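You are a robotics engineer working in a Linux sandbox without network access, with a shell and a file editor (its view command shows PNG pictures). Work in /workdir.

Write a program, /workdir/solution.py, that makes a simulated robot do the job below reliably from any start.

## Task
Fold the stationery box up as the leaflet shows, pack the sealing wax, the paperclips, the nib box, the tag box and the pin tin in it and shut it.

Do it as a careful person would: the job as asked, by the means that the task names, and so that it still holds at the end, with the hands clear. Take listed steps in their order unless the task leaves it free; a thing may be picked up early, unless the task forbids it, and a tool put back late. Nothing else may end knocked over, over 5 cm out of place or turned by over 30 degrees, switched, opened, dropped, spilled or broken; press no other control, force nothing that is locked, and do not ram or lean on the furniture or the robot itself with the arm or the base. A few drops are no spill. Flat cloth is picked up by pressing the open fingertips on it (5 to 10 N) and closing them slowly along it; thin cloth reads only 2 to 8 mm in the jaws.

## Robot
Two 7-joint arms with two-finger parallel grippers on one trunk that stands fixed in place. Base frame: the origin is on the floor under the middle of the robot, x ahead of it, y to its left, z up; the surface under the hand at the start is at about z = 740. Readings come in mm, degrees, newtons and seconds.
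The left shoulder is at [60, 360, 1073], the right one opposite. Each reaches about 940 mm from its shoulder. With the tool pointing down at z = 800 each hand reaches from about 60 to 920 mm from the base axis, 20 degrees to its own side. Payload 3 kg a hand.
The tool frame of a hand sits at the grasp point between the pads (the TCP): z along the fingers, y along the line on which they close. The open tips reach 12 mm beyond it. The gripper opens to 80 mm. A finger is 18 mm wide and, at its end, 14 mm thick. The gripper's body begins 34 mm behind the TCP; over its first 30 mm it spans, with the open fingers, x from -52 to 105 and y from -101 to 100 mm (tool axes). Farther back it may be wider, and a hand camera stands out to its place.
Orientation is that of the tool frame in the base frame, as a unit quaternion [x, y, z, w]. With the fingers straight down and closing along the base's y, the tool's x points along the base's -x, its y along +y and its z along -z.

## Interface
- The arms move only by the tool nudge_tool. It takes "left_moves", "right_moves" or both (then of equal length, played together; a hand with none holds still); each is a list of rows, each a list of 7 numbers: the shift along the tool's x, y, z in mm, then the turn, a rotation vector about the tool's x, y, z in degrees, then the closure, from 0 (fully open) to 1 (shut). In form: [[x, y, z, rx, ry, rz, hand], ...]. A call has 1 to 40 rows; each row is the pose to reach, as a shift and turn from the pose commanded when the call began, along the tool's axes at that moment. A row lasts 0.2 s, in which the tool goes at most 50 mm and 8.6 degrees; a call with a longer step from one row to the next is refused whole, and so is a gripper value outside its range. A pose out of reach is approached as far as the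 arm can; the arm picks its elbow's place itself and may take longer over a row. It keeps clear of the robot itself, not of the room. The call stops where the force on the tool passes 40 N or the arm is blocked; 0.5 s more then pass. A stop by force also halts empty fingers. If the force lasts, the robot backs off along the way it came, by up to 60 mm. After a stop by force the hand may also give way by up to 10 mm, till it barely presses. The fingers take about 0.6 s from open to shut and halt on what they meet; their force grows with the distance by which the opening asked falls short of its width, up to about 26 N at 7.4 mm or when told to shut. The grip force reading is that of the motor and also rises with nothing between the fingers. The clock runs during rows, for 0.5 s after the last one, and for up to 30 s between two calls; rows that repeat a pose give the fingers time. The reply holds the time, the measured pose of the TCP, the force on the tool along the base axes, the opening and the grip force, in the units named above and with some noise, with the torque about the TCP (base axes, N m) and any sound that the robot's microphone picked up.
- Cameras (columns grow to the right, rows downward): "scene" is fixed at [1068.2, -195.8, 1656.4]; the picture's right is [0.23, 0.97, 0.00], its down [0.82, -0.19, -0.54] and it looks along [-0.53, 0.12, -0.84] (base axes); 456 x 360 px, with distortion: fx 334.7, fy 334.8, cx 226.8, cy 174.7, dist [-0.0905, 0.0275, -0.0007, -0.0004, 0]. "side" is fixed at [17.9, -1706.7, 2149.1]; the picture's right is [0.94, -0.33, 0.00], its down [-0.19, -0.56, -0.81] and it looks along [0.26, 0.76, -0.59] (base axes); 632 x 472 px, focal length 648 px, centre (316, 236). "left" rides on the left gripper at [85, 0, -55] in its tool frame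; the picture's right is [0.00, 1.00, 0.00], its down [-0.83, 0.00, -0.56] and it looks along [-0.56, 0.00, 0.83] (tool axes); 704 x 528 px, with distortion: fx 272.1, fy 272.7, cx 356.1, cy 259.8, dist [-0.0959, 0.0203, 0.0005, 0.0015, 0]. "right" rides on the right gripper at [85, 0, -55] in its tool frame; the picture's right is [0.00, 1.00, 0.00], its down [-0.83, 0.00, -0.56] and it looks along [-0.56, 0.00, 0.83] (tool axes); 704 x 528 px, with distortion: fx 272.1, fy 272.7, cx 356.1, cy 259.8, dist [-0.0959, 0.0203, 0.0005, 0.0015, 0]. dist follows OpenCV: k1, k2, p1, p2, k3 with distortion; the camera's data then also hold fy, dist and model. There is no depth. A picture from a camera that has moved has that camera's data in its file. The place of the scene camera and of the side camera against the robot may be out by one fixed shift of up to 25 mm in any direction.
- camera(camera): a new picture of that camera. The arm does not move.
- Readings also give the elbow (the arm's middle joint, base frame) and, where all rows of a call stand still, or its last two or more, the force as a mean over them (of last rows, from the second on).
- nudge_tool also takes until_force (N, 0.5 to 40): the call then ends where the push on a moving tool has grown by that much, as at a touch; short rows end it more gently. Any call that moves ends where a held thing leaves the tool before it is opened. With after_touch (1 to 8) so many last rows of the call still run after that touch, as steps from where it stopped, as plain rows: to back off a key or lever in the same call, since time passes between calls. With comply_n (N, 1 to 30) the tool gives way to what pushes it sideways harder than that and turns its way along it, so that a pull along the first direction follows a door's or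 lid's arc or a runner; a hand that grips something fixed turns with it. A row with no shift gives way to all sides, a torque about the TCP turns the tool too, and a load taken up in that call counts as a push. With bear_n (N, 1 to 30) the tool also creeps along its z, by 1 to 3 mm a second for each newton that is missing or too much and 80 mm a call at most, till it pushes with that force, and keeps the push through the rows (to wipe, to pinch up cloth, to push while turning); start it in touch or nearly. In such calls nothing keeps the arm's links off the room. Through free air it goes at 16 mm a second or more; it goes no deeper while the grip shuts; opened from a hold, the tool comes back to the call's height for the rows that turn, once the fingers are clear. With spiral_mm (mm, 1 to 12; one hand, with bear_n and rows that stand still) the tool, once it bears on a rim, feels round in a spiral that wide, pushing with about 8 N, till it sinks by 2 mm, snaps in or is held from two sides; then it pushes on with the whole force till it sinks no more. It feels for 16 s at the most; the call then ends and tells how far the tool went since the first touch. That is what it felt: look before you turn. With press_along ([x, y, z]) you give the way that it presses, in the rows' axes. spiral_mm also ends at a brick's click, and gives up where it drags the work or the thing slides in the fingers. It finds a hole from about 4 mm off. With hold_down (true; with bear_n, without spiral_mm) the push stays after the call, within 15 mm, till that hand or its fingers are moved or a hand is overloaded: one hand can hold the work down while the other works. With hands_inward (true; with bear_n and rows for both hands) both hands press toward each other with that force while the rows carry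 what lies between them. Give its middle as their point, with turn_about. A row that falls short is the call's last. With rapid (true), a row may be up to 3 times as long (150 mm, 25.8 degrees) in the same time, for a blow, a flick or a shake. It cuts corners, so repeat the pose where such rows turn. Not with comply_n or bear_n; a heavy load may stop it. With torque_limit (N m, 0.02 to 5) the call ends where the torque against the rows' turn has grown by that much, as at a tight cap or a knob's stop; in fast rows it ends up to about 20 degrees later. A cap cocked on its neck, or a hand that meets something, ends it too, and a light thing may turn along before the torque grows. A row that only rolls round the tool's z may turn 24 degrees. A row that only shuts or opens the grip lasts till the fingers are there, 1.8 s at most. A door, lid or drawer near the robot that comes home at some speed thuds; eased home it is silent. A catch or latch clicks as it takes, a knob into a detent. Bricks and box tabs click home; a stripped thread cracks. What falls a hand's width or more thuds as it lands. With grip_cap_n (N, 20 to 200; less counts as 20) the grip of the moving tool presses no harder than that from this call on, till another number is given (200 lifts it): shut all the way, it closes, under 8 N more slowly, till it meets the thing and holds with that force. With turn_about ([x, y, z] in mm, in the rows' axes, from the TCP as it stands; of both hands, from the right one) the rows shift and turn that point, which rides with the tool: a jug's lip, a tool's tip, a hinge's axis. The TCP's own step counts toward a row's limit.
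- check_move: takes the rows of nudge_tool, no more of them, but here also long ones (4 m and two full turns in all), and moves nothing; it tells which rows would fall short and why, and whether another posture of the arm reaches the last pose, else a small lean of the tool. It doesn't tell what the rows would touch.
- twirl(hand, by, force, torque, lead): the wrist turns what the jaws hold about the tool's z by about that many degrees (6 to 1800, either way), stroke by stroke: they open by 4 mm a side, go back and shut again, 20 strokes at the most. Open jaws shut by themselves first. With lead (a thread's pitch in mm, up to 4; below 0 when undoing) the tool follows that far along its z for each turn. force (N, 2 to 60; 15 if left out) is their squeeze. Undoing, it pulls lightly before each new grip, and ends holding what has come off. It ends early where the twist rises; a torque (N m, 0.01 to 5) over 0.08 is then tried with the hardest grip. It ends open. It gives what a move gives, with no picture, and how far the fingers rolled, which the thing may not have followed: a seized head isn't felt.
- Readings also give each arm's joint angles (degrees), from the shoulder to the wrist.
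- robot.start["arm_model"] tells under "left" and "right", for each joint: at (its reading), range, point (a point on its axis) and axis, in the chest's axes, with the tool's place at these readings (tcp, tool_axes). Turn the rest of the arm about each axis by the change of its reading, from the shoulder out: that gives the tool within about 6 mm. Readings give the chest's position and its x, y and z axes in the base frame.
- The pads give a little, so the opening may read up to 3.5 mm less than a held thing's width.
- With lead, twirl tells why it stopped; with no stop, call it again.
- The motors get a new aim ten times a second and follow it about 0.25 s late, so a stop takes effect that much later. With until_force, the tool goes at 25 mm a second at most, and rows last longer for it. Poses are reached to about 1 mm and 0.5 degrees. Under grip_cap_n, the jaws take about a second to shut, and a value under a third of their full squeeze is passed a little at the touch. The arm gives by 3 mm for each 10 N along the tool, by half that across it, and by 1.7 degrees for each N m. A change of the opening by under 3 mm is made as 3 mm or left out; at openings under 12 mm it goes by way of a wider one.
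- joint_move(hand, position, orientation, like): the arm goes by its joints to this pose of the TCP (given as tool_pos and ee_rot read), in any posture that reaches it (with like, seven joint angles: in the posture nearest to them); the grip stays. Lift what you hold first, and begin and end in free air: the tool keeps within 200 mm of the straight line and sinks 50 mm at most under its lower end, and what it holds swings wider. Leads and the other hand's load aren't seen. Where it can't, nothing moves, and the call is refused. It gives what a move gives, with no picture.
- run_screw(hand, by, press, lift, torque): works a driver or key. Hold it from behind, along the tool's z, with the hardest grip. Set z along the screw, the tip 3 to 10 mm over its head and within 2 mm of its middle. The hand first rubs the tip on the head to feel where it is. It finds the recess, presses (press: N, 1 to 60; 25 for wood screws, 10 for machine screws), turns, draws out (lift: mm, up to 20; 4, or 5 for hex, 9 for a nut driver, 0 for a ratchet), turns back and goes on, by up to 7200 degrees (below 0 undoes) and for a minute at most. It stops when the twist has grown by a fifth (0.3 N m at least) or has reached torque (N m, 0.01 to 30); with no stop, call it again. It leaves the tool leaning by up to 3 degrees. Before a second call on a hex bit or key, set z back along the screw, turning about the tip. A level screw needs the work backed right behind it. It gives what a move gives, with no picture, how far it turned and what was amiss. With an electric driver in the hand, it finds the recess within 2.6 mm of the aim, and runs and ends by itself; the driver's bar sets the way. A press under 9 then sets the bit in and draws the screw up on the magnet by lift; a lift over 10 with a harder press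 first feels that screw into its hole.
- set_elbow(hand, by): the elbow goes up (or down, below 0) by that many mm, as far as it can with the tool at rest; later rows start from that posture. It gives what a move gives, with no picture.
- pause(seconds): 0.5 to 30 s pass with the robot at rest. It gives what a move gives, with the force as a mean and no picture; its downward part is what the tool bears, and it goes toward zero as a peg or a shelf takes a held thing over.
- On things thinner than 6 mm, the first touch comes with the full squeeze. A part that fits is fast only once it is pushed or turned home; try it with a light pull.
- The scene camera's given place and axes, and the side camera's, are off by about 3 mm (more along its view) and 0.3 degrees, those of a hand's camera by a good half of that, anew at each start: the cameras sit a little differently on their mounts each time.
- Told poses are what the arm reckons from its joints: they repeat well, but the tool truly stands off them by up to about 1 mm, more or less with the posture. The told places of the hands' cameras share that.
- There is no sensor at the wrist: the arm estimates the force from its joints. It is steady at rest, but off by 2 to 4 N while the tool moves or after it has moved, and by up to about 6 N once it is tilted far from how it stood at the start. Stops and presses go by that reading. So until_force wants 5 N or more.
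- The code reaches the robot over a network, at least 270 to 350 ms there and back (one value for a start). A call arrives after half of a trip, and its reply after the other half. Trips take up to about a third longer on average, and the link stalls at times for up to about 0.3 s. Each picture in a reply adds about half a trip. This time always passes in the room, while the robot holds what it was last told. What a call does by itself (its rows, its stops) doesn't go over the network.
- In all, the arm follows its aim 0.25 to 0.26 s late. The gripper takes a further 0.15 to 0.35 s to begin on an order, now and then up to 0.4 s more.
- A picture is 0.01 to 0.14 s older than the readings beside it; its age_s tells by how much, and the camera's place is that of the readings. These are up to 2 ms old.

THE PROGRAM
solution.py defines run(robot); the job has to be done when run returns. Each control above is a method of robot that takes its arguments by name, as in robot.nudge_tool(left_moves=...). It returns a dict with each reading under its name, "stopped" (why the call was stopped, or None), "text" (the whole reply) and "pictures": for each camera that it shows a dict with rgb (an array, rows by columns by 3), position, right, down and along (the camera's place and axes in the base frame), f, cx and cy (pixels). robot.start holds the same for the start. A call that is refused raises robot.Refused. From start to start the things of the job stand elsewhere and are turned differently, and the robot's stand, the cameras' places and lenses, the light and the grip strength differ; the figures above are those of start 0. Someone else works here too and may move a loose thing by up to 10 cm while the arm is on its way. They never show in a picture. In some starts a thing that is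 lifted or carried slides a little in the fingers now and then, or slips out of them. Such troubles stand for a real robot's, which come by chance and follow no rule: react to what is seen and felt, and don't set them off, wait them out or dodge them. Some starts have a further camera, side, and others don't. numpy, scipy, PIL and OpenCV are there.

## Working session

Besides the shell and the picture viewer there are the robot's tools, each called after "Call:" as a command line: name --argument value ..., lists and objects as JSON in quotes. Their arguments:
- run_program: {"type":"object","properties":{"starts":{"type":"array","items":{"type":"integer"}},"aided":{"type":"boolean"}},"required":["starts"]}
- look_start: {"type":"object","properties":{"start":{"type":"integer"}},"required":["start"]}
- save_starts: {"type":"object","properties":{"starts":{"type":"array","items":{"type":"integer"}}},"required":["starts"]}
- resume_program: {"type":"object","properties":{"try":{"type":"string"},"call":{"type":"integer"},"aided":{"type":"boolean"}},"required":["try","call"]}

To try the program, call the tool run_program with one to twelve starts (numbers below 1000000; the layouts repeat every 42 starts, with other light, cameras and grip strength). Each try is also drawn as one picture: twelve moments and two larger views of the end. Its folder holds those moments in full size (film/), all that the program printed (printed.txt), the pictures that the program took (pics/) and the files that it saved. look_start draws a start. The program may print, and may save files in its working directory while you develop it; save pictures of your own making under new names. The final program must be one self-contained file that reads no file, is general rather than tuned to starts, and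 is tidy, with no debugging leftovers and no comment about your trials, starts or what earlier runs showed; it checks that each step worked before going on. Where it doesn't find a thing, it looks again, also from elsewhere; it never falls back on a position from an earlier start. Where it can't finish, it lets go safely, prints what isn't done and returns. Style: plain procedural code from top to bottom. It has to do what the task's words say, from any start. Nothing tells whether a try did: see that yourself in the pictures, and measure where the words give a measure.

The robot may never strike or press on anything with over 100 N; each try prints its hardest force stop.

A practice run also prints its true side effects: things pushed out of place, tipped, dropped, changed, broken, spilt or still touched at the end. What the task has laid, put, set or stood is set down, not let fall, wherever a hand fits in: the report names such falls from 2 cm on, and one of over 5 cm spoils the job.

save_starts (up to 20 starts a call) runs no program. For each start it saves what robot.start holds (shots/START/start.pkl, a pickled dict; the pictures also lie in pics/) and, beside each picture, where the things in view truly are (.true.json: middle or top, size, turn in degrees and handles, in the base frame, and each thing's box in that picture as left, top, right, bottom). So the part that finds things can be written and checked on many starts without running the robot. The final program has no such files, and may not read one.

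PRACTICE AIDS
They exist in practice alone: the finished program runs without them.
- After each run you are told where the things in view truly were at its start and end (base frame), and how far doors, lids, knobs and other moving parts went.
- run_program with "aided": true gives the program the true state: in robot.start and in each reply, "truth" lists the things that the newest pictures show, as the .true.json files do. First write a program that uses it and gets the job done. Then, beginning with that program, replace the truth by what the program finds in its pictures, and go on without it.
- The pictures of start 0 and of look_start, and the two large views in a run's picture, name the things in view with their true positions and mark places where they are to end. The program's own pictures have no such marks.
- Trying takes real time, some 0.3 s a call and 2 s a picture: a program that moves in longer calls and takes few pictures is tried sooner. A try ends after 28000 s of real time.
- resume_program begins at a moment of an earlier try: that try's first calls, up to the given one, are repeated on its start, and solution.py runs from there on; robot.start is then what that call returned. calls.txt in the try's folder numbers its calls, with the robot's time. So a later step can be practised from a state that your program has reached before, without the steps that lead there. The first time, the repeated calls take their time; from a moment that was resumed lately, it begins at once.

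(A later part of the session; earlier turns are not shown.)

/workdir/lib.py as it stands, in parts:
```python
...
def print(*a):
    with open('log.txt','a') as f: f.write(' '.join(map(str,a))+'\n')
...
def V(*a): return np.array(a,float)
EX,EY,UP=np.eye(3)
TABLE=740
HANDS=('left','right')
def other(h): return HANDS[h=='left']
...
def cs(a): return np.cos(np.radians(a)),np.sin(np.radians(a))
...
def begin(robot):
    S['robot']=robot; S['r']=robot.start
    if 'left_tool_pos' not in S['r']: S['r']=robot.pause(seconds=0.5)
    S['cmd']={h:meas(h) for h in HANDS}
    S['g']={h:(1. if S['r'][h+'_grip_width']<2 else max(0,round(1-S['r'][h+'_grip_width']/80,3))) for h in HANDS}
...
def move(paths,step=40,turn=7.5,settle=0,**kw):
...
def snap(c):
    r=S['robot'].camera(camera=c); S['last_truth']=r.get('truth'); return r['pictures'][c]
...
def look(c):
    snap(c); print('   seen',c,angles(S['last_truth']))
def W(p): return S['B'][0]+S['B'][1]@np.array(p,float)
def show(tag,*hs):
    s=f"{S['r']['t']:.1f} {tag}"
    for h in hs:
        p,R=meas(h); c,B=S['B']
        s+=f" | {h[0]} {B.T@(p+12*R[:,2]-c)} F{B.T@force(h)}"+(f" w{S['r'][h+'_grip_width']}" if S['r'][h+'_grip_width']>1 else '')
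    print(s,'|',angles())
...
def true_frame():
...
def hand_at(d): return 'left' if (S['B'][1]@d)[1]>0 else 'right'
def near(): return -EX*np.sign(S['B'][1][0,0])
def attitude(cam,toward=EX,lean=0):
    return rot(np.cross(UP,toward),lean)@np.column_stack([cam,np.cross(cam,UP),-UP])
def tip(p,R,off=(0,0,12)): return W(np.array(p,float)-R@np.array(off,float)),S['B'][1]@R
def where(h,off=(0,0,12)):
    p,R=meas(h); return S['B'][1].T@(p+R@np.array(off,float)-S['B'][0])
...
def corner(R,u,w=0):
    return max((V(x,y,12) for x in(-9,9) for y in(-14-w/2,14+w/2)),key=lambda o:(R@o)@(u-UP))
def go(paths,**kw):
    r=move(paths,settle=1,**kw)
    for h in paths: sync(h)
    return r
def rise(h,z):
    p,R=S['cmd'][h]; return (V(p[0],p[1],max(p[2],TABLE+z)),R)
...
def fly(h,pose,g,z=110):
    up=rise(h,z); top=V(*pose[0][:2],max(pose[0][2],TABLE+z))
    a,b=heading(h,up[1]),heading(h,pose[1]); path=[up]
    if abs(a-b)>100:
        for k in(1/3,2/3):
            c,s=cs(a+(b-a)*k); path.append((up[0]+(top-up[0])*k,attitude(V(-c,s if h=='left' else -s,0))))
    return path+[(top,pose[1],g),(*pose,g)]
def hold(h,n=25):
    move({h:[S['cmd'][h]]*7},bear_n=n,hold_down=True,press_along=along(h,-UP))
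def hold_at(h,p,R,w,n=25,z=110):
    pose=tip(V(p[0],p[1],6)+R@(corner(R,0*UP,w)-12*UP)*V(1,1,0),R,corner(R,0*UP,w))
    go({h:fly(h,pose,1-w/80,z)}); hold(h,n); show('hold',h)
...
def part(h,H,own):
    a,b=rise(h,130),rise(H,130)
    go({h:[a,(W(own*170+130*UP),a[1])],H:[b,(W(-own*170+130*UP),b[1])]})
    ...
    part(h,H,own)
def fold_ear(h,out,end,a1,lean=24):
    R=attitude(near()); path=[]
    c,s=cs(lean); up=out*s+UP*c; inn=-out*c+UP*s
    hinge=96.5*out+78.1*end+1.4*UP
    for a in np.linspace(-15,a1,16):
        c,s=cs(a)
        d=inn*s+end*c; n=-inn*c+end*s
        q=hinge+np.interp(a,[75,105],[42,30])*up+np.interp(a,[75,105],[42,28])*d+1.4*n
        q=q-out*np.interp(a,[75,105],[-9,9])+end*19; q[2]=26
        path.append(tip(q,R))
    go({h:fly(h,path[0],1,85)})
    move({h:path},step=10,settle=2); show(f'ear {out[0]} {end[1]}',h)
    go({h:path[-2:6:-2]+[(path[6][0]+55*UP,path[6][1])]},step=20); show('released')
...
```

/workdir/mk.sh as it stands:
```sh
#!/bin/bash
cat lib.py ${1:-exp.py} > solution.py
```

```bash
cd /workdir && for r in 006 007 008 009 010; do echo == $r; sed -n '/^def run/,$p' runs/${r}_start0/solution.py | cut -c1-190 | head -24; (cat runs/${r}_start0/log.txt 2>/dev/null || cat runs/${r}_start0/printed.txt) | cut -c1-170 | head -16; done
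```

```text
== 006
def run(robot):
    r=robot.start
    def go(h,p,R,g=0):
        nonlocal r
        p0,R0=pose(r,h)
        d=R0.T@(np.array(p)-p0); w=Rot.from_matrix(R0.T@R).as_rotvec(degrees=True)
        n=int(max(1,np.ceil(np.linalg.norm(d)/40),np.ceil(np.linalg.norm(w)/7)))
        rows=[[*(d*k/n),*(w*k/n),g] for k in range(1,n+1)]
        rows+=[rows[-1]]*2
        r=robot.nudge_tool(**{h+'_moves':[[float(x) for x in q] for q in rows]})
        print(h,r['stopped'],r[h+'_tool_pos'],r[h+'_ee_rot'],r[h+'_joint angles'])
    D=np.diag([-1.,1,-1])
    Ry=lambda a: Rot.from_euler('y',a,degrees=True).as_matrix()
    Rz=lambda a: Rot.from_euler('z',a,degrees=True).as_matrix()
    go('right',[550,-120,1000],Rz(90)@Ry(-56)@D)
    go('left',[550,60,940],D,1)
    robot.camera(camera='right')
    go('left',[550,60,940],Rz(-90)@D,1)
    robot.camera(camera='right')
    go('left',[550,10,925],Rz(-90)@D,0.5)
    go('left',[550,60,940],Rz(-90)@D,0.5)
    go('left',[550,60,940],Rz(0)@D,0.5)
    go('left',[550,20,925],Rz(90)@D,0.5)
    robot.camera(camera='right')
right None [549.9, -119.9, 1000.2] [0.625, -0.625, -0.331, -0.331] [21.4, 4.5, -8.3, 131.9, 73.1, 58.0, -127.4]
left None [549.9, 59.4, 939.5] [0.0, 1.0, 0.001, 0.002] [24.1, 14.1, 7.7, 121.1, -2.9, 44.9, 33.6]
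left None [550.1, 60.3, 940.7] [0.707, 0.707, -0.002, -0.001] [13.6, 14.7, 18.3, 120.7, -6.0, 45.6, -54.5]
left None [550.2, 10.2, 924.8] [0.706, 0.708, 0.0, 0.001] [17.6, 20.5, 18.7, 115.2, -8.9, 45.5, -48.4]
left None [550.3, 60.1, 940.0] [0.706, 0.708, -0.001, 0.002] [13.4, 14.7, 18.5, 121.0, -6.4, 45.1, -54.1]
left None [550.3, 60.0, 940.1] [0.002, 1.0, 0.003, -0.002] [23.5, 14.3, 8.2, 120.6, -3.0, 45.7, 33.4]
left None [549.5, 20.2, 925.3] [-0.707, 0.708, 0.0, -0.001] [53.4, 19.6, -19.4, 116.6, 9.2, 45.2, 118.4]
left None [549.9, 20.1, 924.8] [-0.706, 0.708, 0.0, -0.001] [53.3, 19.7, -19.3, 116.5, 9.3, 45.2, 118.3]
== 007
def run(robot):
    begin(robot); setbox(555.7,-34.7,-8.3)
    H,Wk='left','right'
    RH=rx(-15)@ry(15)@DOWN
    RW=DOWN
    move({H:[(*tip((40,40,30),RH),1)],Wk:[(*tip((-162,-40,120),RW),1)]},settle=2); show('above',H,Wk)
    move({H:[tip((40,40,-5),RH)]},step=5,until_force=6); show('touch',H)
    p,R=meas(H)
    move({H:[(p-V(0,0,4),R)]},settle=2); show('press',H)
    move({Wk:[tip((-162,-40,12),RW)]},settle=2); show('W above',Wk)
    snap('right'); print(angles(S['last_truth']))
    move({Wk:[tip((-162,-40,-5),RW)]},step=2,until_force=5); show('W touch',Wk)
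    move({Wk:[tip((-162,-40,0.5),RW)]},settle=2); show('W hover',Wk)
    move({Wk:[tip((-148,-40,0.5),RW)]},step=2,until_force=6); show('W edge',H,Wk)
    x0=(S['B'][1].T@(meas(Wk)[0]-S['B'][0]))[0]+9
    for a0,a1 in((0,10),(10,20),(20,40),(40,60)):
        path=[]
        for a in np.linspace(a0,a1,5)[1:]:
            r=48.0-max(0,a-20)*0.15
            path.append(tip((x0+48.5-r*np.cos(np.radians(a))-9,-40,0.5+r*np.sin(np.radians(a))),RW))
        move({Wk:path},settle=1); show(f'arc {a1}',H,Wk)
    snap('right'); print(angles(S['last_truth']))
    for a in (75,90,105,120,130):
        q=np.radians(a)
   ! 3.0 ['left_mean force: [0.18, 0.35, 0.35]', 'right_mean force: [1.37, 0.02, -0.02]']
3.0 above | l tip [39.7 40.5 29.8] err [-0.3  0.5 -0.2] F [-0.6  0.2  0.4] w 0.0 | r tip [-162.3  -39.4  120.3] err [-0.3  0.6  0.3] F [ 1.7 -0.4  0.3] w 0.0 | box=[556.0
   ! 5.3 ["stopped in row 7 (left hand): the force on the tool changed by as much as was asked; the commanded pose now lies on the row's line, as far along as the tool go
5.3 touch | l tip [40.7 40.6  8.5] err [0. 0. 0.] F [0.9 0.5 2.4] w 0.0 | box=[556.0, -35.0, 741.0],-8.0,tilt0 bw=-0 fw=0 l=0 lbe=0 lfe=0 ls=0 rbe=0 rfe=0 rs=0
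   ! 6.8 ['left_mean force: [-1.67, 0.78, 8.5]', 'right_mean force: [1.23, -0.8, 0.57]']
6.8 press | l tip [40.5 40.8  7. ] err [-0.2  0.2  2.5] F [-1.7  0.5  8.5] w 0.0 | box=[556.0, -35.0, 741.0],-8.0,tilt0 bw=0 fw=0 l=-0 lbe=0 lfe=0 ls=0 rbe=0 rfe=0 rs=0
   ! 8.7 ['left_mean force: [0.17, 0.81, 7.19]', 'right_mean force: [2.15, -0.16, -0.99]']
8.7 W above | r tip [-162.   -40.2   11.8] err [-0.1 -0.2 -0.2] F [ 1.8 -0.5 -0.8] w 0.0 | box=[556.0, -35.0, 741.0],-8.0,tilt0 bw=0 fw=0 l=-0 lbe=0 lfe=0 ls=0 rbe=0 rfe=
box=[556.0, -35.0, 741.0],-8.0,tilt0 bw=0 fw=0 l=-0 lbe=0 lfe=0 ls=0 rbe=0 rfe=0 rs=0
   ! 11.8 ["stopped in row 8 (right hand): the force on the tool changed by as much as was asked; the commanded pose now lies on the row's line, as far along as the tool 
11.8 W touch | r tip [-162.1  -38.8    0.3] err [0. 0. 0.] F [-0.2 -0.3  0.4] w 0.0 | box=[556.0, -35.0, 741.0],-8.0,tilt0 bw=0 fw=0 l=-0 lbe=0 lfe=0 ls=0 rbe=0 rfe=0 rs=
   ! 13.3 ['left_mean force: [1.85, 0.06, 3.34]', 'right_mean force: [1.17, -0.17, -0.11]']
13.3 W hover | r tip [-161.4  -40.5    0.6] err [ 0.6 -0.5  0.1] F [ 1.4  0.  -0.3] w 0.0 | box=[556.0, -35.0, 741.0],-8.0,tilt0 bw=0 fw=0 l=-0 lbe=0 lfe=0 ls=0 rbe=0 rfe
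15.8 W edge | l tip [42.  41.3  8.4] err [1.2 0.6 3.9] F [3.7 1.  2.9] w 0.0 | r tip [-149.1  -40.5    0.3] err [-1.1 -0.5 -0.2] F [-2.6 -1.2  1.2] w 0.0 | box=[559.0, -3
17.7 arc 10 | l tip [40.9 40.7  7.8] err [0.2 0.  3.3] F [2.9 0.7 3.2] w 0.0 | r tip [-147.7  -40.1    8.8] err [ 0.1 -0.1 -0. ] F [ 2.1 -1.2 -0.8] w 0.0 | box=[559.0, -3
19.6 arc 20 | l tip [40.8 40.6  7.7] err [ 0.1 -0.1  3.2] F [2.7 0.7 3.2] w 0.0 | r tip [-145.5  -40.    16. ] err [ 0.2 -0.  -0.9] F [ 1.1 -0.2 -0.3] w 0.0 | box=[559.0,
== 008
def run(robot):
    begin(robot); setbox(555.7,-34.7,-8.3)
    H,Wk='left','right'
    RH=ry(15)@DOWN
    RW=DOWN
    move({H:[(*tip((40,10,30),RH),0)],Wk:[(*tip((-162,-20,120),RW),1)]},settle=2); show('above',H,Wk)
    move({H:[tip((40,10,-5),RH)]},step=5,until_force=6); show('touch',H)
    p,R=meas(H)
    move({H:[(p-V(0,0,7),R)]},settle=2); show('press',H)
    move({Wk:[tip((-162,-20,12),RW)]},settle=2); show('W above',Wk)
    snap('right')
    move({Wk:[tip((-162,-20,0.7),RW)]},settle=2); show('W hover',Wk)
    move({Wk:[tip((-148,-20,0.7),RW)]},step=1,until_force=7); show('W edge',H,Wk)
    x0=(S['B'][1].T@(meas(Wk)[0]-S['B'][0]))[0]+9
    for a0,a1 in((0,3),(3,10),(10,20),(20,40),(40,60)):
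        path=[]
        for a in np.linspace(a0,a1,5)[1:]:
            r=47.5-max(0,a-20)*0.15
            path.append(tip((x0+48.5-r*np.cos(np.radians(a))-9,-20,0.7+r*np.sin(np.radians(a))),RW))
        move({Wk:path},settle=1); show(f'arc {a1}',H,Wk)
    snap('right')
    for a in (75,90,105,120,130):
        q=np.radians(a)
        move({Wk:[tip((-96.5-38*np.cos(q)-1.4*np.sin(q)-9,-20,1.4+38*np.sin(q)-1.4*np.cos(q)),RW)]},step=8,settle=2); show(f'push {a}',Wk)
3.2 above | l tip [39.7 10.5 29.5] err [-0.3 0.5 -0.5] F [1.2 -1.0 0.6] w 80.0 | r tip [-162.2 -19.5 119.8] err [-0.2 0.5 -0.2] F [2.0 -0.6 -0.6] w 0.0 | box=[556.0, -35.
   ! 5.5 ['stopped in row 7 (left hand): the force on the tool changed by as much as was asked']
5.5 touch | l tip [40.0 10.2 5.3] err [0.0 0.0 0.0] F [-0.3 0.2 1.5] w 80.0 | box=[556.0, -35.0, 741.0],-8.0,tilt0
7.1 press | l tip [41.2 9.9 4.9] err [1.2 -0.3 6.6] F [-4.8 3.6 15.0] w 80.0 | box=[557.0, -36.0, 741.0],-8.0,tilt0
8.9 W above | r tip [-162.5 -19.9 11.6] err [-0.5 0.1 -0.4] F [2.4 0.4 0.7] w 0.0 | box=[557.0, -36.0, 741.0],-8.0,tilt0
11.0 W hover | r tip [-162.9 -20.0 0.8] err [-0.9 -0.0 0.1] F [1.9 0.8 0.5] w 0.0 | box=[557.0, -36.0, 741.0],-8.0,tilt0
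   ! 13.8 ['stopped in row 10 (right hand): the force on the tool changed by as much as was asked']
13.8 W edge | l tip [41.5 9.7 5.1] err [1.5 -0.5 6.8] F [0.7 -0.1 2.0] w 80.0 | r tip [-155.3 -20.4 0.5] err [0.0 0.0 0.0] F [2.1 -0.7 1.0] w 0.0 | box=[557.0, -36.0, 741
15.7 arc 3 | l tip [41.5 9.7 5.1] err [1.5 -0.5 6.8] F [0.6 -0.2 1.8] w 80.0 | r tip [-154.1 -19.6 3.5] err [0.1 0.5 0.3] F [1.5 -0.2 1.0] w 0.0 | box=[557.0, -36.0, 741.
17.6 arc 10 | l tip [41.4 9.7 5.1] err [1.4 -0.5 6.8] F [0.4 -0.2 1.9] w 80.0 | r tip [-153.8 -19.7 8.8] err [-0.3 0.3 -0.1] F [1.7 -1.6 -0.9] w 0.0 | box=[557.0, -36.0, 
19.6 arc 20 | l tip [41.5 9.7 5.1] err [1.5 -0.5 6.8] F [0.6 -0.2 1.7] w 80.0 | r tip [-151.4 -19.7 17.0] err [-0.0 0.3 0.1] F [1.6 0.3 -0.6] w 0.0 | box=[557.0, -36.0, 7
21.8 arc 40 | l tip [41.5 9.7 5.1] err [1.5 -0.5 6.8] F [0.4 0.8 1.8] w 80.0 | r tip [-141.2 -19.8 29.4] err [-0.3 0.2 0.1] F [1.7 0.0 -0.3] w 0.0 | box=[557.0, -36.0, 74
   ! 22.9 ['right hand out of reach, approached as far as the arm can: row 1 (row 1: the arm would meet the other arm; short by 4.0 mm and 0.0 degrees)']
22.9 arc 60 | l tip [41.5 9.7 5.1] err [1.5 -0.5 6.8] F [0.3 0.8 1.7] w 80.0 | r tip [-141.3 -19.9 29.3] err [-13.8 0.1 -7.3] F [1.7 0.0 -0.4] w 0.0 | box=[557.0, -36.0, 
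   ! 24.6 ['right hand out of reach, approached as far as the arm can: row 1 (row 1: the arm would meet the other arm; short by 5.0 mm and 0.0 degrees)']
24.6 push 75 | r tip [-141.3 -19.8 29.3] err [-24.6 0.2 -8.4] F [1.5 -0.2 -0.3] w 0.0 | box=[557.0, -36.0, 741.0],-8.0,tilt0
== 009
def run(robot):
    begin(robot); setbox(555.7,-34.7,-8.3)
    H,Wk='left','right'
    RH=rx(-20)@rz(-90)@DOWN
    RW=rx(15)@DOWN
    Y=-45
    off=(-9,-14,12)
    move({H:[(*tip((45,60,12),RH),0.2)],Wk:[(*tip((-153,Y,120),RW,off),1)]},settle=2); show('above',H,Wk)
    move({H:[S['cmd'][H]]*8},bear_n=20,hold_down=True); show('press',H)
    move({Wk:[tip((-153,Y,12),RW,off)]},settle=2); show('W above',H,Wk)
    snap('right')
    move({Wk:[tip((-153,Y,0.5),RW,off)]},settle=2); show('W hover',Wk)
    move({Wk:[tip((-139,Y,0.5),RW,off)]},step=1,until_force=7); show('W edge',H,Wk)
    x0=(S['B'][1].T@(meas(Wk)[0]-S['B'][0]))[0]+9
    for a0,a1 in((0,0),(0,3),(3,10),(10,20),(20,40),(40,60)):
        path=[]
        for a in np.linspace(a0,a1,5)[1:]:
            r=46.5-max(0,a-20)*0.15
            path.append(tip((x0+48.5-r*np.cos(np.radians(a)),Y,0.5+r*np.sin(np.radians(a))),RW,off))
        move({Wk:path},settle=1); show(f'arc {a1}',H,Wk)
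    snap('right')
    for a in (75,90,105,120,130):
        q=np.radians(a)
        move({Wk:[tip((-96.5-38*np.cos(q)-1.4*np.sin(q),Y,1.4+38*np.sin(q)-1.4*np.cos(q)),RW,off)]},step=8,settle=2); show(f'push {a}',Wk)
4.0 above | l tip [45.2 60.3 12.1] err [0.2 0.3 0.1] F [-1.8 1.4 1.6] w 64.0 | r tip [-162.0 -31.4 123.7] err [-0.0 0.0 0.1] F [1.7 0.4 -1.0] w 0.0 | box=[556.0, -35.0, 7
   ! 6.5 ['left_still pressing with: 20']
6.5 press | l tip [46.4 56.9 5.6] err [0.0 0.0 0.0] F [-5.5 6.4 18.6] w 64.3 | box=[557.0, -36.0, 741.0],-8.0,tilt0
   ! 8.5 ['left_still pressing with: 20']
8.5 W above | l tip [46.7 56.6 5.6] err [0.3 -0.3 0.0] F [-3.6 5.2 17.7] w 64.3 | r tip [-162.3 -31.5 15.5] err [-0.3 -0.0 -0.1] F [1.4 0.6 -0.9] w 0.0 | box=[557.0, -37.
   ! 10.6 ['left_still pressing with: 20']
10.6 W hover | r tip [-162.4 -31.2 4.1] err [-0.4 0.3 -0.0] F [1.8 0.5 -0.7] w 0.0 | box=[557.0, -37.0, 741.0],-8.0,tilt0
   ! 14.5 ['left_still pressing with: 20']
14.5 W edge | l tip [47.4 56.0 5.5] err [1.0 -0.9 -0.1] F [-2.8 4.3 18.7] w 64.3 | r tip [-150.1 -31.9 4.3] err [-2.1 -0.4 0.2] F [-2.9 -1.6 1.1] w 0.0 | box=[558.0, -37.
   ! 16.4 ['left_still pressing with: 20']
16.4 arc 0 | l tip [47.7 56.0 5.5] err [1.2 -0.9 -0.1] F [-2.2 4.1 18.7] w 64.3 | r tip [-149.9 -32.0 4.3] err [-1.8 -0.4 0.2] F [-2.3 -3.0 0.7] w 0.0 | box=[558.0, -37.0
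   ! 18.3 ['left_still pressing with: 20']
18.3 arc 3 | l tip [47.9 56.0 5.5] err [1.4 -0.9 -0.1] F [-1.8 4.0 18.5] w 64.3 | r tip [-149.9 -32.0 5.2] err [-1.9 -0.4 -1.3] F [-1.5 -2.6 -1.1] w 0.0 | box=[558.0, -37
   ! 20.2 ['left_still pressing with: 20']
20.2 arc 10 | l tip [48.1 55.9 5.4] err [1.7 -1.0 -0.2] F [-2.0 4.9 18.6] w 64.3 | r tip [-149.1 -31.4 11.1] err [-1.7 0.1 -1.1] F [-1.1 -1.6 -3.3] w 0.0 | box=[558.0, -3
   ! 22.1 ['left_still pressing with: 20']
== 010
def run(robot):
    begin(robot); setbox(555.7,-34.7,-8.3)
    H,Wk='left','right'
    RH=rx(-20)@rz(-90)@DOWN
    RW=rx(15)@DOWN
    Y=-45
    off=(-9,-14,12)
    move({H:[(*tip((45,60,12),RH),0.2)],Wk:[(*tip((-153,Y,120),RW,off),1)]},settle=2); show('above',H,Wk)
    move({H:[S['cmd'][H]]*8},bear_n=25,hold_down=True,press_along=along(H,(0,0,-1))); show('press',H)
    move({Wk:[tip((-153,Y,12),RW,off)]},settle=2); show('W above',H,Wk)
    snap('right')
    move({Wk:[tip((-147,Y,0.5),RW,off)]},settle=2); show('W hover',Wk)
    move({Wk:[S['cmd'][Wk]]*6},bear_n=8,press_along=along(Wk,(1,0,0))); show('W edge',H,Wk)
    for k in range(5):
        p,R=S['cmd'][Wk]
        move({Wk:[(p+V(0,0,6),R)]},step=1,bear_n=8,press_along=along(Wk,(1,0,0))); show('up',H,Wk)
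    snap('right')
    for a in (45,60,75,90,105,120,130):
        q=np.radians(a)
        move({Wk:[tip((-96.5-38*np.cos(q)-1.4*np.sin(q),Y,1.4+38*np.sin(q)-1.4*np.cos(q)),RW,off)]},step=8,settle=2); show(f'push {a}',Wk)
        if a>45: move({Wk:[tip((-145,Y,15),RW,off)]},step=15,settle=2); show('back')
    snap('right')
    S['r']=robot.pause(seconds=20); show('wait')
4.0 above | l tip [45.2 60.3 12.1] err [0.2 0.3 0.1] F [-1.8 1.4 1.6] w 64.0 | r tip [-162.0 -31.4 123.7] err [-0.0 0.0 0.1] F [1.7 0.4 -1.0] w 0.0 | box=[556.0, -35.0, 7
6.5 press | l tip [45.5 60.0 5.6] err [0.0 0.0 0.0] F [-7.8 2.8 24.7] w 64.3 | box=[556.0, -35.0, 741.0],-8.0,tilt0
8.5 W above | l tip [45.9 59.8 5.6] err [0.4 -0.1 0.0] F [-6.2 1.6 23.9] w 64.3 | r tip [-162.2 -31.8 15.3] err [-0.3 -0.3 -0.3] F [1.8 0.7 -1.1] w 0.0 | box=[556.0, -35.
10.6 W hover | r tip [-156.3 -31.5 4.6] err [-0.3 -0.0 0.5] F [1.4 -0.1 -0.3] w 0.0 | box=[557.0, -35.0, 741.0],-8.0,tilt0
12.7 W edge | l tip [48.1 60.0 5.5] err [2.5 0.1 -0.1] F [-1.2 0.6 23.6] w 64.3 | r tip [-149.1 -31.8 4.4] err [0.0 0.0 0.0] F [-7.0 -2.8 1.6] w 0.0 | box=[559.0, -36.0, 
14.9 up | l tip [49.1 60.4 5.4] err [3.5 0.4 -0.2] F [0.5 0.9 24.7] w 64.3 | r tip [-147.3 -32.4 8.6] err [0.0 0.0 0.0] F [-6.4 -1.1 -2.1] w 0.0 | box=[560.0, -36.0, 741.
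17.0 up | l tip [49.6 60.4 5.4] err [4.0 0.5 -0.2] F [1.7 0.7 24.4] w 64.3 | r tip [-145.8 -32.6 13.8] err [0.0 0.0 0.0] F [-6.7 -2.3 -1.5] w 0.0 | box=[561.0, -36.0, 741
19.1 up | l tip [49.7 60.9 5.5] err [4.1 0.9 -0.1] F [2.4 1.1 24.2] w 64.3 | r tip [-143.4 -32.4 20.0] err [0.0 0.0 0.0] F [-6.4 -2.1 -2.9] w 0.0 | box=[561.0, -36.0, 742
21.2 up | l tip [49.9 60.9 5.5] err [4.3 0.9 -0.1] F [2.5 1.1 24.5] w 64.3 | r tip [-140.5 -32.5 26.3] err [0.0 0.0 0.0] F [-5.5 -1.7 -1.7] w 0.0 | box=[561.0, -36.0, 741
23.4 up | l tip [50.1 61.0 5.5] err [4.5 1.1 -0.1] F [2.9 1.1 24.3] w 64.0 | r tip [-136.7 -32.2 32.8] err [0.0 0.0 0.0] F [-3.5 -1.2 -2.1] w 0.0 | box=[562.0, -36.0, 741
25.5 push 45 | r tip [-130.4 -31.1 31.9] err [2.9 0.4 1.0] F [2.1 -0.3 -0.8] w 0.0 | box=[562.0, -36.0, 741.0],-7.0,tilt0 ls=12
27.1 push 60 | r tip [-123.0 -31.5 38.1] err [2.7 -0.0 0.9] F [2.0 -0.6 -2.0] w 0.0 | box=[562.0, -36.0, 741.0],-8.0,tilt0 ls=12
29.1 back | box=[562.0, -36.0, 741.0],-8.0,tilt0 ls=12
31.7 push 75 | r tip [-113.6 -30.8 42.8] err [3.1 0.7 1.4] F [1.4 -0.1 -1.1] w 0.0 | box=[561.0, -36.0, 741.0],-8.0,tilt0 ls=12
33.6 back | box=[561.0, -36.0, 741.0],-8.0,tilt0 ls=12
36.2 push 90 | r tip [-104.1 -31.5 44.2] err [2.8 -0.0 1.2] F [1.0 -0.3 -1.0] w 0.0 | box=[561.0, -36.0, 741.0],-8.0,tilt0 ls=12
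```

```bash
cd /workdir && cat > exp.py <<'E'
def lift3(h,hinge,u,L,R,off,pre,last=55):
    edge=hinge-u*L
    go({h:[tip(edge-5*u+0.3*UP,R,off)]},step=10)
    f=lambda a:-u*cs(a)[0]+UP*cs(a)[1]
    path=[tip(hinge+(L-pre)*f(a)-0.3*UP,R,off) for a in [0,0,*np.arange(0,last+1,5)]]
    move({h:path},step=5,settle=1); show(f'up {last}',h,other(h)); print('    corner',where(h,off))
    go({h:[rise(h,100)]}); show('rest')
def run(robot):
    begin(robot); true_frame()
    for out,mode in((near(),'x'),(-near(),'pad')):
        u=-out; h=hand_at(out); H=other(h)
        own=EY if hand_at(EY)==h else -EY
        hinge=96.5*out+54*own
        if mode=='x':
            R=attitude(near(),own,15); off=corner(R,u); g=1
            hold_at(H,25*u-72*own,attitude(u,own,1),80,22)
        else:
            R=attitude(own,out,2.2); off=V(0,40*np.sign(R[:,1]@out),12); g=0
            hold_at(H,25*u-72*own,attitude(u,own,1),80,22)
        go({h:fly(h,tip(hinge-55*u+12*UP,R,off),g)})
        snap(h); true_frame()
        lift3(h,hinge,u,48.5,R,off,7)
        part(h,H,own)
E
./mk.sh
```

```text
(no output)
```

Call:
run_program --starts '[0,8,24]' --aided true

```text
start 0: the program ran to its end; ended at 42 s after 16 calls; force stops 0; side effects: none; picture: runs/022_start0/film.png
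truly, at the start (base frame, mm): stationery box middle [556.0, -35.0, 741.0], turned -8.0 degrees; sealing wax middle [571.0, -381.0, 749.0], turned -118.0 degrees; stationery box inside top [556.0, -33.0, 743.0], turned -8.0 degrees; paperclips middle [728.0, -227.0, 750.0], turned -100.0 degrees; nib box middle [554.0, 385.0, 749.0], turned 87.0 degrees; tag box middle [782.0, 302.0, 749.0], turned -51.0 degrees; pin tin middle [695.0, -416.0, 750.0], turned -120.0 degrees; stationery box lid middle [586.0, 169.0, 741.0], turned to 0.0 degrees (shut 90.0, open 0.0); stationery box back wall middle [571.0, 70.0, 741.0], turned to -0.0 degrees (shut 90.0, open 0.0); stationery box left lid wing middle [477.0, 188.0, 741.0], turned to 0.0 degrees (shut 90.0, open 0.0); stationery box left back ear middle [452.0, 87.0, 741.0], turned to 0.0 degrees (shut 90.0, open 0.0); stationery box inner wall middle [532.0, -193.0, 741.0], turned to 0.0 degrees (shut 90.0, open 0.0); stationery box lid flap middle [599.0, 264.0, 741.0], turned to 0.0 degrees (shut 90.0, open 0.0); stationery box wall top middle [536.0, -166.0, 741.0], turned to -0.0 degrees (shut 90.0, open 0.0); stationery box right lid wing middle [695.0, 156.0, 741.0], turned to 0.0 degrees (shut 90.0, open 0.0); stationery box right back ear middle [690.0, 52.0, 741.0], turned to 0.0 degrees (shut 90.0, open 0.0)
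truly, at the end (base frame, mm): stationery box middle [558.0, -36.0, 742.0], turned -10.0 degrees; sealing wax middle [571.0, -381.0, 749.0], turned -118.0 degrees; stationery box inside top [558.0, -34.0, 743.0], turned -10.0 degrees; paperclips middle [728.0, -227.0, 750.0], turned -100.0 degrees; nib box middle [554.0, 385.0, 749.0], turned 87.0 degrees; tag box middle [782.0, 302.0, 749.0], turned -51.0 degrees; pin tin middle [695.0, -416.0, 750.0], turned -120.0 degrees; stationery box lid middle [593.0, 167.0, 741.0], turned to 0.0 degrees (shut 90.0, open 0.0); stationery box inner wall middle [531.0, -194.0, 742.0], turned to -0.0 degrees (shut 90.0, open 0.0); stationery box wall top middle [536.0, -167.0, 742.0], turned to 0.1 degrees (shut 90.0, open 0.0); stationery box back wall middle [576.0, 68.0, 741.0], turned to -0.0 degrees (shut 90.0, open 0.0); stationery box front wall middle [540.0, -140.0, 742.0], turned to 0.0 degrees (shut 90.0, open 0.0); stationery box left lid wing middle [484.0, 189.0, 742.0], turned to 0.0 degrees (shut 90.0, open 0.0); stationery box right lid wing middle [702.0, 152.0, 742.0], turned to 0.0 degrees (shut 90.0, open 0.0); stationery box left back ear middle [458.0, 88.0, 749.0], turned to 0.0 degrees (shut 90.0, open 0.0); stationery box right back ear middle [694.0, 48.0, 748.0], turned to 0.0 degrees (shut 90.0, open 0.0)
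truly, parts that move: stationery box lid turns from 90 (shut) to 0 (open) degrees: 0 at the start, 0 to 0 on the way, 0 at the end; stationery box back wall turns from 90 (shut) to 0 (open) degrees: -0 at the start, -0 to -0 on the way, -0 at the end; stationery box left lid wing turns from 90 (shut) to 0 (open) degrees: 0 at the start, 0 to 0 on the way, 0 at the end; stationery box left back ear turns from 90 (shut) to 0 (open) degrees: 0 at the start, 0 to 0 on the way, 0 at the end; stationery box inner wall turns from 90 (shut) to 0 (open) degrees: 0 at the start, 0 to 0 on the way, -0 at the end; stationery box lid flap turns from 90 (shut) to 0 (open) degrees: 0 at the start, 0 to 0 on the way, 0 at the end; stationery box wall top turns from 90 (shut) to 0 (open) degrees: -0 at the start, -0 to 0.1 on the way, 0.1 at the end; stationery box right lid wing turns from 90 (shut) to 0 (open) degrees: 0 at the start, 0 to 0 on the way, 0 at the end

start 8: the program ran to its end; ended at 40 s after 16 calls; force stops 0; side effects: none; picture: runs/022_start8/film.png
truly, at the start (base frame, mm): stationery box middle [644.0, 79.0, 741.0], turned 4.0 degrees; sealing wax middle [705.0, -262.0, 749.0], turned -74.0 degrees; stationery box inside top [644.0, 81.0, 743.0], turned 4.0 degrees; paperclips middle [606.0, -188.0, 750.0], turned -55.0 degrees; nib box middle [560.0, 553.0, 749.0], turned -146.0 degrees; tag box middle [607.0, 480.0, 749.0], turned 13.0 degrees; pin tin middle [484.0, -167.0, 750.0], turned 159.0 degrees; stationery box left lid wing middle [520.0, 281.0, 741.0], turned to 0.0 degrees (shut 90.0, open 0.0); stationery box inner wall middle [655.0, -80.0, 741.0], turned to 0.0 degrees (shut 90.0, open 0.0); stationery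 box wall top middle [653.0, -54.0, 741.0], turned to -0.0 degrees (shut 90.0, open 0.0); stationery box left back ear middle [517.0, 176.0, 741.0], turned to 0.0 degrees (shut 90.0, open 0.0); stationery box front wall middle [651.0, -26.0, 741.0], turned to -0.0 degrees (shut 90.0, open 0.0); stationery box lid middle [630.0, 285.0, 741.0], turned to 0.0 degrees (shut 90.0, open 0.0); stationery box lid flap middle [624.0, 381.0, 741.0], turned to 0.0 degrees (shut 90.0, open 0.0); stationery box right front ear middle [772.0, -20.0, 741.0], turned to -0.0 degrees (shut 90.0, open 0.0); stationery box left front ear middle [531.0, -36.0, 741.0], turned to -0.0 degrees (shut 90.0, open 0.0)
truly, at the end (base frame, mm): stationery box middle [643.0, 80.0, 741.0], turned 5.0 degrees; sealing wax middle [705.0, -262.0, 749.0], turned -74.0 degrees; stationery box inside top [643.0, 82.0, 743.0], turned 5.0 degrees; paperclips middle [606.0, -188.0, 750.0], turned -55.0 degrees; nib box middle [560.0, 553.0, 749.0], turned -146.0 degrees; tag box middle [607.0, 480.0, 749.0], turned 13.0 degrees; pin tin middle [484.0, -167.0, 750.0], turned 159.0 degrees; stationery box inner wall middle [657.0, -79.0, 742.0], turned to -0.0 degrees (shut 90.0, open 0.0); stationery box wall top middle [655.0, -52.0, 742.0], turned to 0.0 degrees (shut 90.0, open 0.0); stationery box lid middle [626.0, 286.0, 741.0], turned to -0.0 degrees (shut 90.0, open 0.0); stationery box front wall middle [652.0, -25.0, 742.0], turned to 0.0 degrees (shut 90.0, open 0.0); stationery box back wall middle [634.0, 186.0, 741.0], turned to 0.0 degrees (shut 90.0, open 0.0); stationery box right lid wing middle [735.0, 298.0, 742.0], turned to 0.0 degrees (shut 90.0, open 0.0); stationery box left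 lid wing middle [515.0, 280.0, 742.0], turned to 0.0 degrees (shut 90.0, open 0.0); stationery box right front ear middle [772.0, -16.0, 747.0], turned to 0.0 degrees (shut 90.0, open 0.0); stationery box right back ear middle [754.0, 195.0, 747.0], turned to 0.0 degrees (shut 90.0, open 0.0)
truly, parts that move: stationery box left lid wing turns from 90 (shut) to 0 (open) degrees: 0 at the start, 0 to 0 on the way, 0 at the end; stationery box inner wall turns from 90 (shut) to 0 (open) degrees: 0 at the start, 0 to 0 on the way, -0 at the end; stationery box wall top turns from 90 (shut) to 0 (open) degrees: -0 at the start, -0 to -0 on the way, 0 at the end; stationery box left back ear turns from 90 (shut) to 0 (open) degrees: 0 at the start, 0 to 0 on the way, 0 at the end; stationery box front wall turns from 90 (shut) to 0 (open) degrees: -0 at the start, -0 to -0 on the way, 0 at the end; stationery box lid turns from 90 (shut) to 0 (open) degrees: 0 at the start, 0 to 0 on the way, -0 at the end; stationery box lid flap turns from 90 (shut) to 0 (open) degrees: 0 at the start, 0 to 0 on the way, -0 at the end; stationery box right front ear turns from 90 (shut) to 0 (open) degrees: -0 at the start, -0 to -0 on the way, 0 at the end

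start 24: the program ran to its end; ended at 41 s after 16 calls; force stops 0; side effects: none; picture: runs/022_start24/film.png
truly, at the start (base frame, mm): stationery box middle [620.0, 1.0, 741.0], turned 14.0 degrees; sealing wax middle [431.0, -139.0, 749.0], turned 83.0 degrees; stationery box inside top [620.0, 3.0, 743.0], turned 14.0 degrees; paperclips middle [617.0, -250.0, 750.0], turned -91.0 degrees; nib box middle [501.0, 370.0, 749.0], turned 124.0 degrees; tag box middle [483.0, 559.0, 749.0], turned 3.0 degrees; pin tin middle [478.0, -370.0, 750.0], turned 47.0 degrees; stationery box lid flap middle [549.0, 295.0, 741.0], turned to 0.0 degrees (shut 90.0, open 0.0); stationery box inner wall middle [657.0, -154.0, 741.0], turned to 0.0 degrees (shut 90.0, open 0.0); stationery box lid middle [572.0, 202.0, 741.0], turned to 0.0 degrees (shut 90.0, open 0.0); stationery box wall top middle [651.0, -128.0, 741.0], turned to -0.0 degrees (shut 90.0, open 0.0); stationery box front wall middle [645.0, -102.0, 741.0], turned to -0.0 degrees (shut 90.0, open 0.0); stationery box left lid wing middle [464.0, 179.0, 741.0], turned to 0.0 degrees (shut 90.0, open 0.0); stationery box left front ear middle [528.0, -131.0, 741.0], turned to -0.0 degrees (shut 90.0, open 0.0); stationery box right lid wing middle [679.0, 231.0, 741.0], turned to 0.0 degrees (shut 90.0, open 0.0); stationery box right front ear middle [762.0, -75.0, 741.0], turned to -0.0 degrees (shut 90.0, open 0.0)
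truly, at the end (base frame, mm): stationery box middle [623.0, 3.0, 742.0], turned 15.0 degrees; sealing wax middle [431.0, -139.0, 749.0], turned 83.0 degrees; stationery box inside top [622.0, 4.0, 743.0], turned 15.0 degrees; paperclips middle [617.0, -250.0, 750.0], turned -91.0 degrees; nib box middle [501.0, 370.0, 749.0], turned 124.0 degrees; tag box middle [483.0, 559.0, 749.0], turned 3.0 degrees; pin tin middle [478.0, -370.0, 750.0], turned 47.0 degrees; stationery box inner wall middle [664.0, -152.0, 742.0], turned to -0.0 degrees (shut 90.0, open 0.0); stationery box wall top middle [657.0, -126.0, 742.0], turned to 0.0 degrees (shut 90.0, open 0.0); stationery box lid middle [569.0, 202.0, 741.0], turned to 0.0 degrees (shut 90.0, open 0.0); stationery box front wall middle [650.0, -100.0, 741.0], turned to -0.0 degrees (shut 90.0, open 0.0); stationery box back wall middle [595.0, 105.0, 741.0], turned to -0.0 degrees (shut 90.0, open 0.0); stationery box right lid wing middle [675.0, 233.0, 742.0], turned to 0.0 degrees (shut 90.0, open 0.0); stationery box left front ear middle [535.0, -132.0, 749.0], turned to 0.0 degrees (shut 90.0, open 0.0); stationery box left lid wing middle [462.0, 176.0, 742.0], turned to 0.0 degrees (shut 90.0, open 0.0); stationery box right front ear middle [765.0, -70.0, 750.0], turned to 0.0 degrees (shut 90.0, open 0.0)
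truly, parts that move: stationery box lid flap turns from 90 (shut) to 0 (open) degrees: 0 at the start, 0 to 0 on the way, 0 at the end; stationery box inner wall turns from 90 (shut) to 0 (open) degrees: 0 at the start, 0 to 0 on the way, -0 at the end; stationery box lid turns from 90 (shut) to 0 (open) degrees: 0 at the start, 0 to 0 on the way, 0 at the end; stationery box wall top turns from 90 (shut) to 0 (open) degrees: -0 at the start, -0 to -0 on the way, 0 at the end; stationery box front wall turns from 90 (shut) to 0 (open) degrees: -0 at the start, -0 to -0 on the way, -0 at the end; stationery box left lid wing turns from 90 (shut) to 0 (open) degrees: 0 at the start, 0 to 0 on the way, 0 at the end; stationery box left front ear turns from 90 (shut) to 0 (open) degrees: -0 at the start, -0 to -0 on the way, 0 at the end; stationery box right lid wing turns from 90 (shut) to 0 (open) degrees: 0 at the start, 0 to 0 on the way, 0 at the end
```

```bash
cd /workdir && cat > last.sh <<'E'
#!/bin/bash
for d in $(ls -d /workdir/runs/* | sort -V | tail -${1:-1}); do echo $d; cat $d/log.txt; done
E
./last.sh 3
```

```text
/workdir/runs/022_start0
8.9 hold | r [25.7 -71.1 3.2] F[-6.1 -5.1 22.4] w79.4 | @556,-34,-8
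18.6 up 55 | l [-133.1 42.1 37.7] F[-10.7 5.5 3.4] | r [29.3 -70.9 3.2] F[3.2 -3.4 22.4] w79.4 | @560,-34,-9 ls=46
    corner [-124.2 55.6 34.0]
20.1 rest | @560,-34,-9 ls=19
27.2 hold | l [-24.0 71.2 2.8] F[-6.1 3.7 21.3] w79.4 | @559,-35,-9 ls=19
38.1 up 55 | r [80.4 -53.4 35.3] F[1.7 0.4 -0.7] w80.0 | l [-28.6 71.2 2.6] F[-8.0 3.2 22.5] w79.7 | @558,-36,-10 ls=19 rs=15
    corner [120.4 -53.4 33.8]
39.6 rest | @558,-36,-10 ls=19 rs=15
/workdir/runs/022_start8
8.9 hold | l [25.4 71.0 3.1] F[-7.0 2.8 21.4] w79.3 | @645,79,4
   ! 11.9 ['right hand out of reach, approached as far as the arm can: row 7 (row 7: the arm would meet the other arm; short by 20.0 mm and 1.0 degrees)']
   ! 13.6 ['right hand out of reach, approached as far as the arm can: row 1 (row 1: the arm would meet the other arm; short by 10.0 mm and 0.0 degrees)']
   ! 14.7 ['right hand out of reach, approached as far as the arm can: row 1 (row 1: the arm would meet the other arm; short by 5.0 mm and 0.0 degrees)']
14.7 up 55 | r [-107.2 -91.2 154.1] F[-1.3 0.8 0.3] | l [24.5 71.6 3.1] F[-6.4 2.4 21.0] w79.3 | @645,79,4
    corner [-98.5 -105.2 151.6]
16.0 rest | @645,79,4
24.3 hold | r [-24.6 -70.4 2.8] F[-6.2 -4.5 21.4] w79.3 | @645,79,4
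35.3 up 55 | l [80.2 54.5 33.9] F[2.3 -0.3 -0.9] w80.0 | r [-25.8 -70.2 2.7] F[-6.7 -3.5 21.9] w79.4 | @643,81,5 rs=13
    corner [120.1 54.6 31.7]
36.9 rest | @643,81,5 rs=13
/workdir/runs/022_start24
8.8 hold | l [24.8 71.4 4.1] F[-5.8 7.5 20.8] w79.4 | @620,1,13
18.4 up 55 | r [-132.9 -41.9 38.0] F[-11.4 -4.5 4.0] | l [26.4 72.2 3.7] F[2.1 3.0 21.7] w79.6 | @625,2,14 ls=46
    corner [-124.0 -55.5 34.3]
19.9 rest | @625,2,14 ls=19
26.9 hold | r [-23.9 -70.4 2.9] F[-7.6 -2.8 21.4] w79.9 | @624,2,14 ls=19
37.3 up 55 | l [87.3 57.3 38.2] F[11.5 4.5 3.9] w80.1 | r [-28.4 -70.4 2.9] F[-7.8 -2.3 20.8] w79.9 | @623,3,15 ls=19 rs=47
    corner [127.3 57.8 37.3]
38.9 rest | @623,3,15 ls=19 rs=20
```

```bash
cd /workdir
python3 - <<'E'
s=open('lib.py').read()
a=s.index('def hold_at'); b=s.index('def fold_ear')
s=s[:a]+'''def park_of(h,z=140):
    return W((EY if hand_at(EY)==h else -EY)*210+z*UP)
def come(poses,z=100):
    """poses {hand:(pose,g)}: by way of the parking places to above the poses"""
    go({h:fly(h,(park_of(h),p[1]),g,130)+[(V(p[0][0],p[0][1],max(p[0][2],TABLE+z)),p[1])] for h,(p,g) in poses.items()} if len(poses)==1 else {h:fly(h,(park_of(h),p[1]),g,130) for h,(p,g) in poses.items()})
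    if len(poses)>1: go({h:[(V(p[0][0],p[0][1],max(p[0][2],TABLE+z)),p[1])] for h,(p,g) in poses.items()})
def press(H,pose,n=22):
    go({H:[pose]}); hold(H,n); show('hold',H)
def arc(hinge,u,R,radii,angles_):
    off=corner(R,u)
    return [tip(hinge+r*(-u*cs(a)[0]+UP*cs(a)[1])-0.3*UP,R,off) for r,a in zip(radii,angles_)]
def swing(h,hinge,u,L,R,last,r_end=None):
    off=corner(R,u); out=hinge-u*(L+8)
    go({h:[tip(out+12*UP,R,off),tip(out+3*u+0.3*UP,R,off)]},step=20)
    A=np.array([0,0,*np.linspace(0,last,int(last/5)+1)])
    move({h:arc(hinge,u,R,np.interp(A,[60,110],[L-7,r_end or L-9]),A)},step=7,settle=1); show(f'swing {last}',h)
    back=[a for a in(110,90) if a<last]
    go({h:arc(hinge,u,R,[L-8]*len(back),back)+[tip(out+L*0.6*UP,R,off)]},step=15); show('released')
def fold_side(out,a1=122):
    u=-out; h=hand_at(out); H=other(h)
    own=EY if hand_at(EY)==h else -EY
    R=attitude(near(),own,15); hinge=96.5*out+54*own
    ph=tip(25*u-72*own+7*UP,attitude(u,own,1))
    come({H:(ph,0),h:(tip(hinge-56*u+12*UP,R,corner(R,u)),1)})
    press(H,ph)
    snap(h); true_frame()
    swing(h,hinge,u,48.5,R,50); true_frame()
    swing(h,hinge,u,48.5,R,a1)
'''+s[b:]
open('lib.py','w').write(s)
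E
cat > exp.py <<'E'
def run(robot):
    begin(robot); true_frame()
    fold_side(near()); fold_side(-near()); look('scene')
    for end in(-EY,EY):
        h=hand_at(end); H=other(h)
        ph=tip(-end*155+9*UP,attitude(-end,-end,15))
        come({H:(ph,0.1),h:(tip(110*end+100*UP,attitude(near())),1)}); press(H,ph)
        for out in(near(),-near()):
            snap(h); true_frame(); fold_ear(h,out,end,150); look(h)
    go({h:[rise(h,130)] for h in HANDS})
    look('left'); look('right'); look('scene')
E
./mk.sh
```

```text
(no output)
```

Call:
run_program --starts '[0]' --aided true

```text
start 0: the program ran to its end; ended at 94 s after 55 calls; force stops 2, the hardest at 56 N; side effects: none; picture: runs/023_start0/film.png
truly, at the start (base frame, mm): stationery box middle [556.0, -35.0, 741.0], turned -8.0 degrees; sealing wax middle [571.0, -381.0, 749.0], turned -118.0 degrees; stationery box inside top [556.0, -33.0, 743.0], turned -8.0 degrees; paperclips middle [728.0, -227.0, 750.0], turned -100.0 degrees; nib box middle [554.0, 385.0, 749.0], turned 87.0 degrees; tag box middle [782.0, 302.0, 749.0], turned -51.0 degrees; pin tin middle [695.0, -416.0, 750.0], turned -120.0 degrees; stationery box lid middle [586.0, 169.0, 741.0], turned to 0.0 degrees (shut 90.0, open 0.0); stationery box back wall middle [571.0, 70.0, 741.0], turned to -0.0 degrees (shut 90.0, open 0.0); stationery box left lid wing middle [477.0, 188.0, 741.0], turned to 0.0 degrees (shut 90.0, open 0.0); stationery box left back ear middle [452.0, 87.0, 741.0], turned to 0.0 degrees (shut 90.0, open 0.0); stationery box inner wall middle [532.0, -193.0, 741.0], turned to 0.0 degrees (shut 90.0, open 0.0); stationery box lid flap middle [599.0, 264.0, 741.0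], turned to 0.0 degrees (shut 90.0, open 0.0); stationery box wall top middle [536.0, -166.0, 741.0], turned to -0.0 degrees (shut 90.0, open 0.0); stationery box right lid wing middle [695.0, 156.0, 741.0], turned to 0.0 degrees (shut 90.0, open 0.0); stationery box right back ear middle [690.0, 52.0, 741.0], turned to 0.0 degrees (shut 90.0, open 0.0)
truly, at the end (base frame, mm): stationery box middle [578.0, -39.0, 742.0], turned -9.0 degrees; sealing wax middle [571.0, -381.0, 749.0], turned -118.0 degrees; stationery box inside top [578.0, -37.0, 743.0], turned -9.0 degrees; paperclips middle [728.0, -227.0, 750.0], turned -100.0 degrees; nib box middle [554.0, 385.0, 749.0], turned 87.0 degrees; tag box middle [782.0, 302.0, 749.0], turned -51.0 degrees; pin tin middle [695.0, -416.0, 750.0], turned -120.0 degrees; stationery box right front ear middle [680.0, -164.0, 742.0], turned to 0.1 degrees (shut 90.0, open 0.0); stationery box right side middle [697.0, -58.0, 742.0], turned to 0.6 degrees (shut 90.0, open 0.0); stationery box right back ear middle [714.0, 46.0, 742.0], turned to 0.1 degrees (shut 90.0, open 0.0); stationery box right lid wing middle [721.0, 150.0, 742.0], turned to 0.2 degrees (shut 90.0, open 0.0); stationery box back wall middle [595.0, 65.0, 742.0], turned to -0.0 degrees (shut 90.0, open 0.0); stationery box front wall middle [561.0, -143.0, 742.0], turned to 0.0 degrees (shut 90.0, open 0.0); stationery box wall top middle [557.0, -170.0, 742.0], turned to 0.2 degrees (shut 90.0, open 0.0); stationery box lid middle [611.0, 165.0, 741.0], turned to 0.0 degrees (shut 90.0, open 0.0); stationery box inner wall middle [552.0, -197.0, 742.0], turned to 0.1 degrees (shut 90.0, open 0.0)
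truly, parts that move: stationery box lid turns from 90 (shut) to 0 (open) degrees: 0 at the start, 0 to 0 on the way, 0 at the end; stationery box back wall turns from 90 (shut) to 0 (open) degrees: -0 at the start, -0 to -0 on the way, -0 at the end; stationery box left lid wing turns from 90 (shut) to 0 (open) degrees: 0 at the start, 0 to 0.1 on the way, 0.1 at the end; stationery box left back ear turns from 90 (shut) to 0 (open) degrees: 0 at the start, 0 to 0.1 on the way, -0 at the end; stationery box inner wall turns from 90 (shut) to 0 (open) degrees: 0 at the start, 0 to 0.1 on the way, 0.1 at the end; stationery box lid flap turns from 90 (shut) to 0 (open) degrees: 0 at the start, 0 to 0 on the way, 0 at the end; stationery box wall top turns from 90 (shut) to 0 (open) degrees: -0 at the start, -0 to 0.2 on the way, 0.2 at the end; stationery box right lid wing turns from 90 (shut) to 0 (open) degrees: 0 at the start, 0 to 0.2 on the way, 0.2 at the end
```

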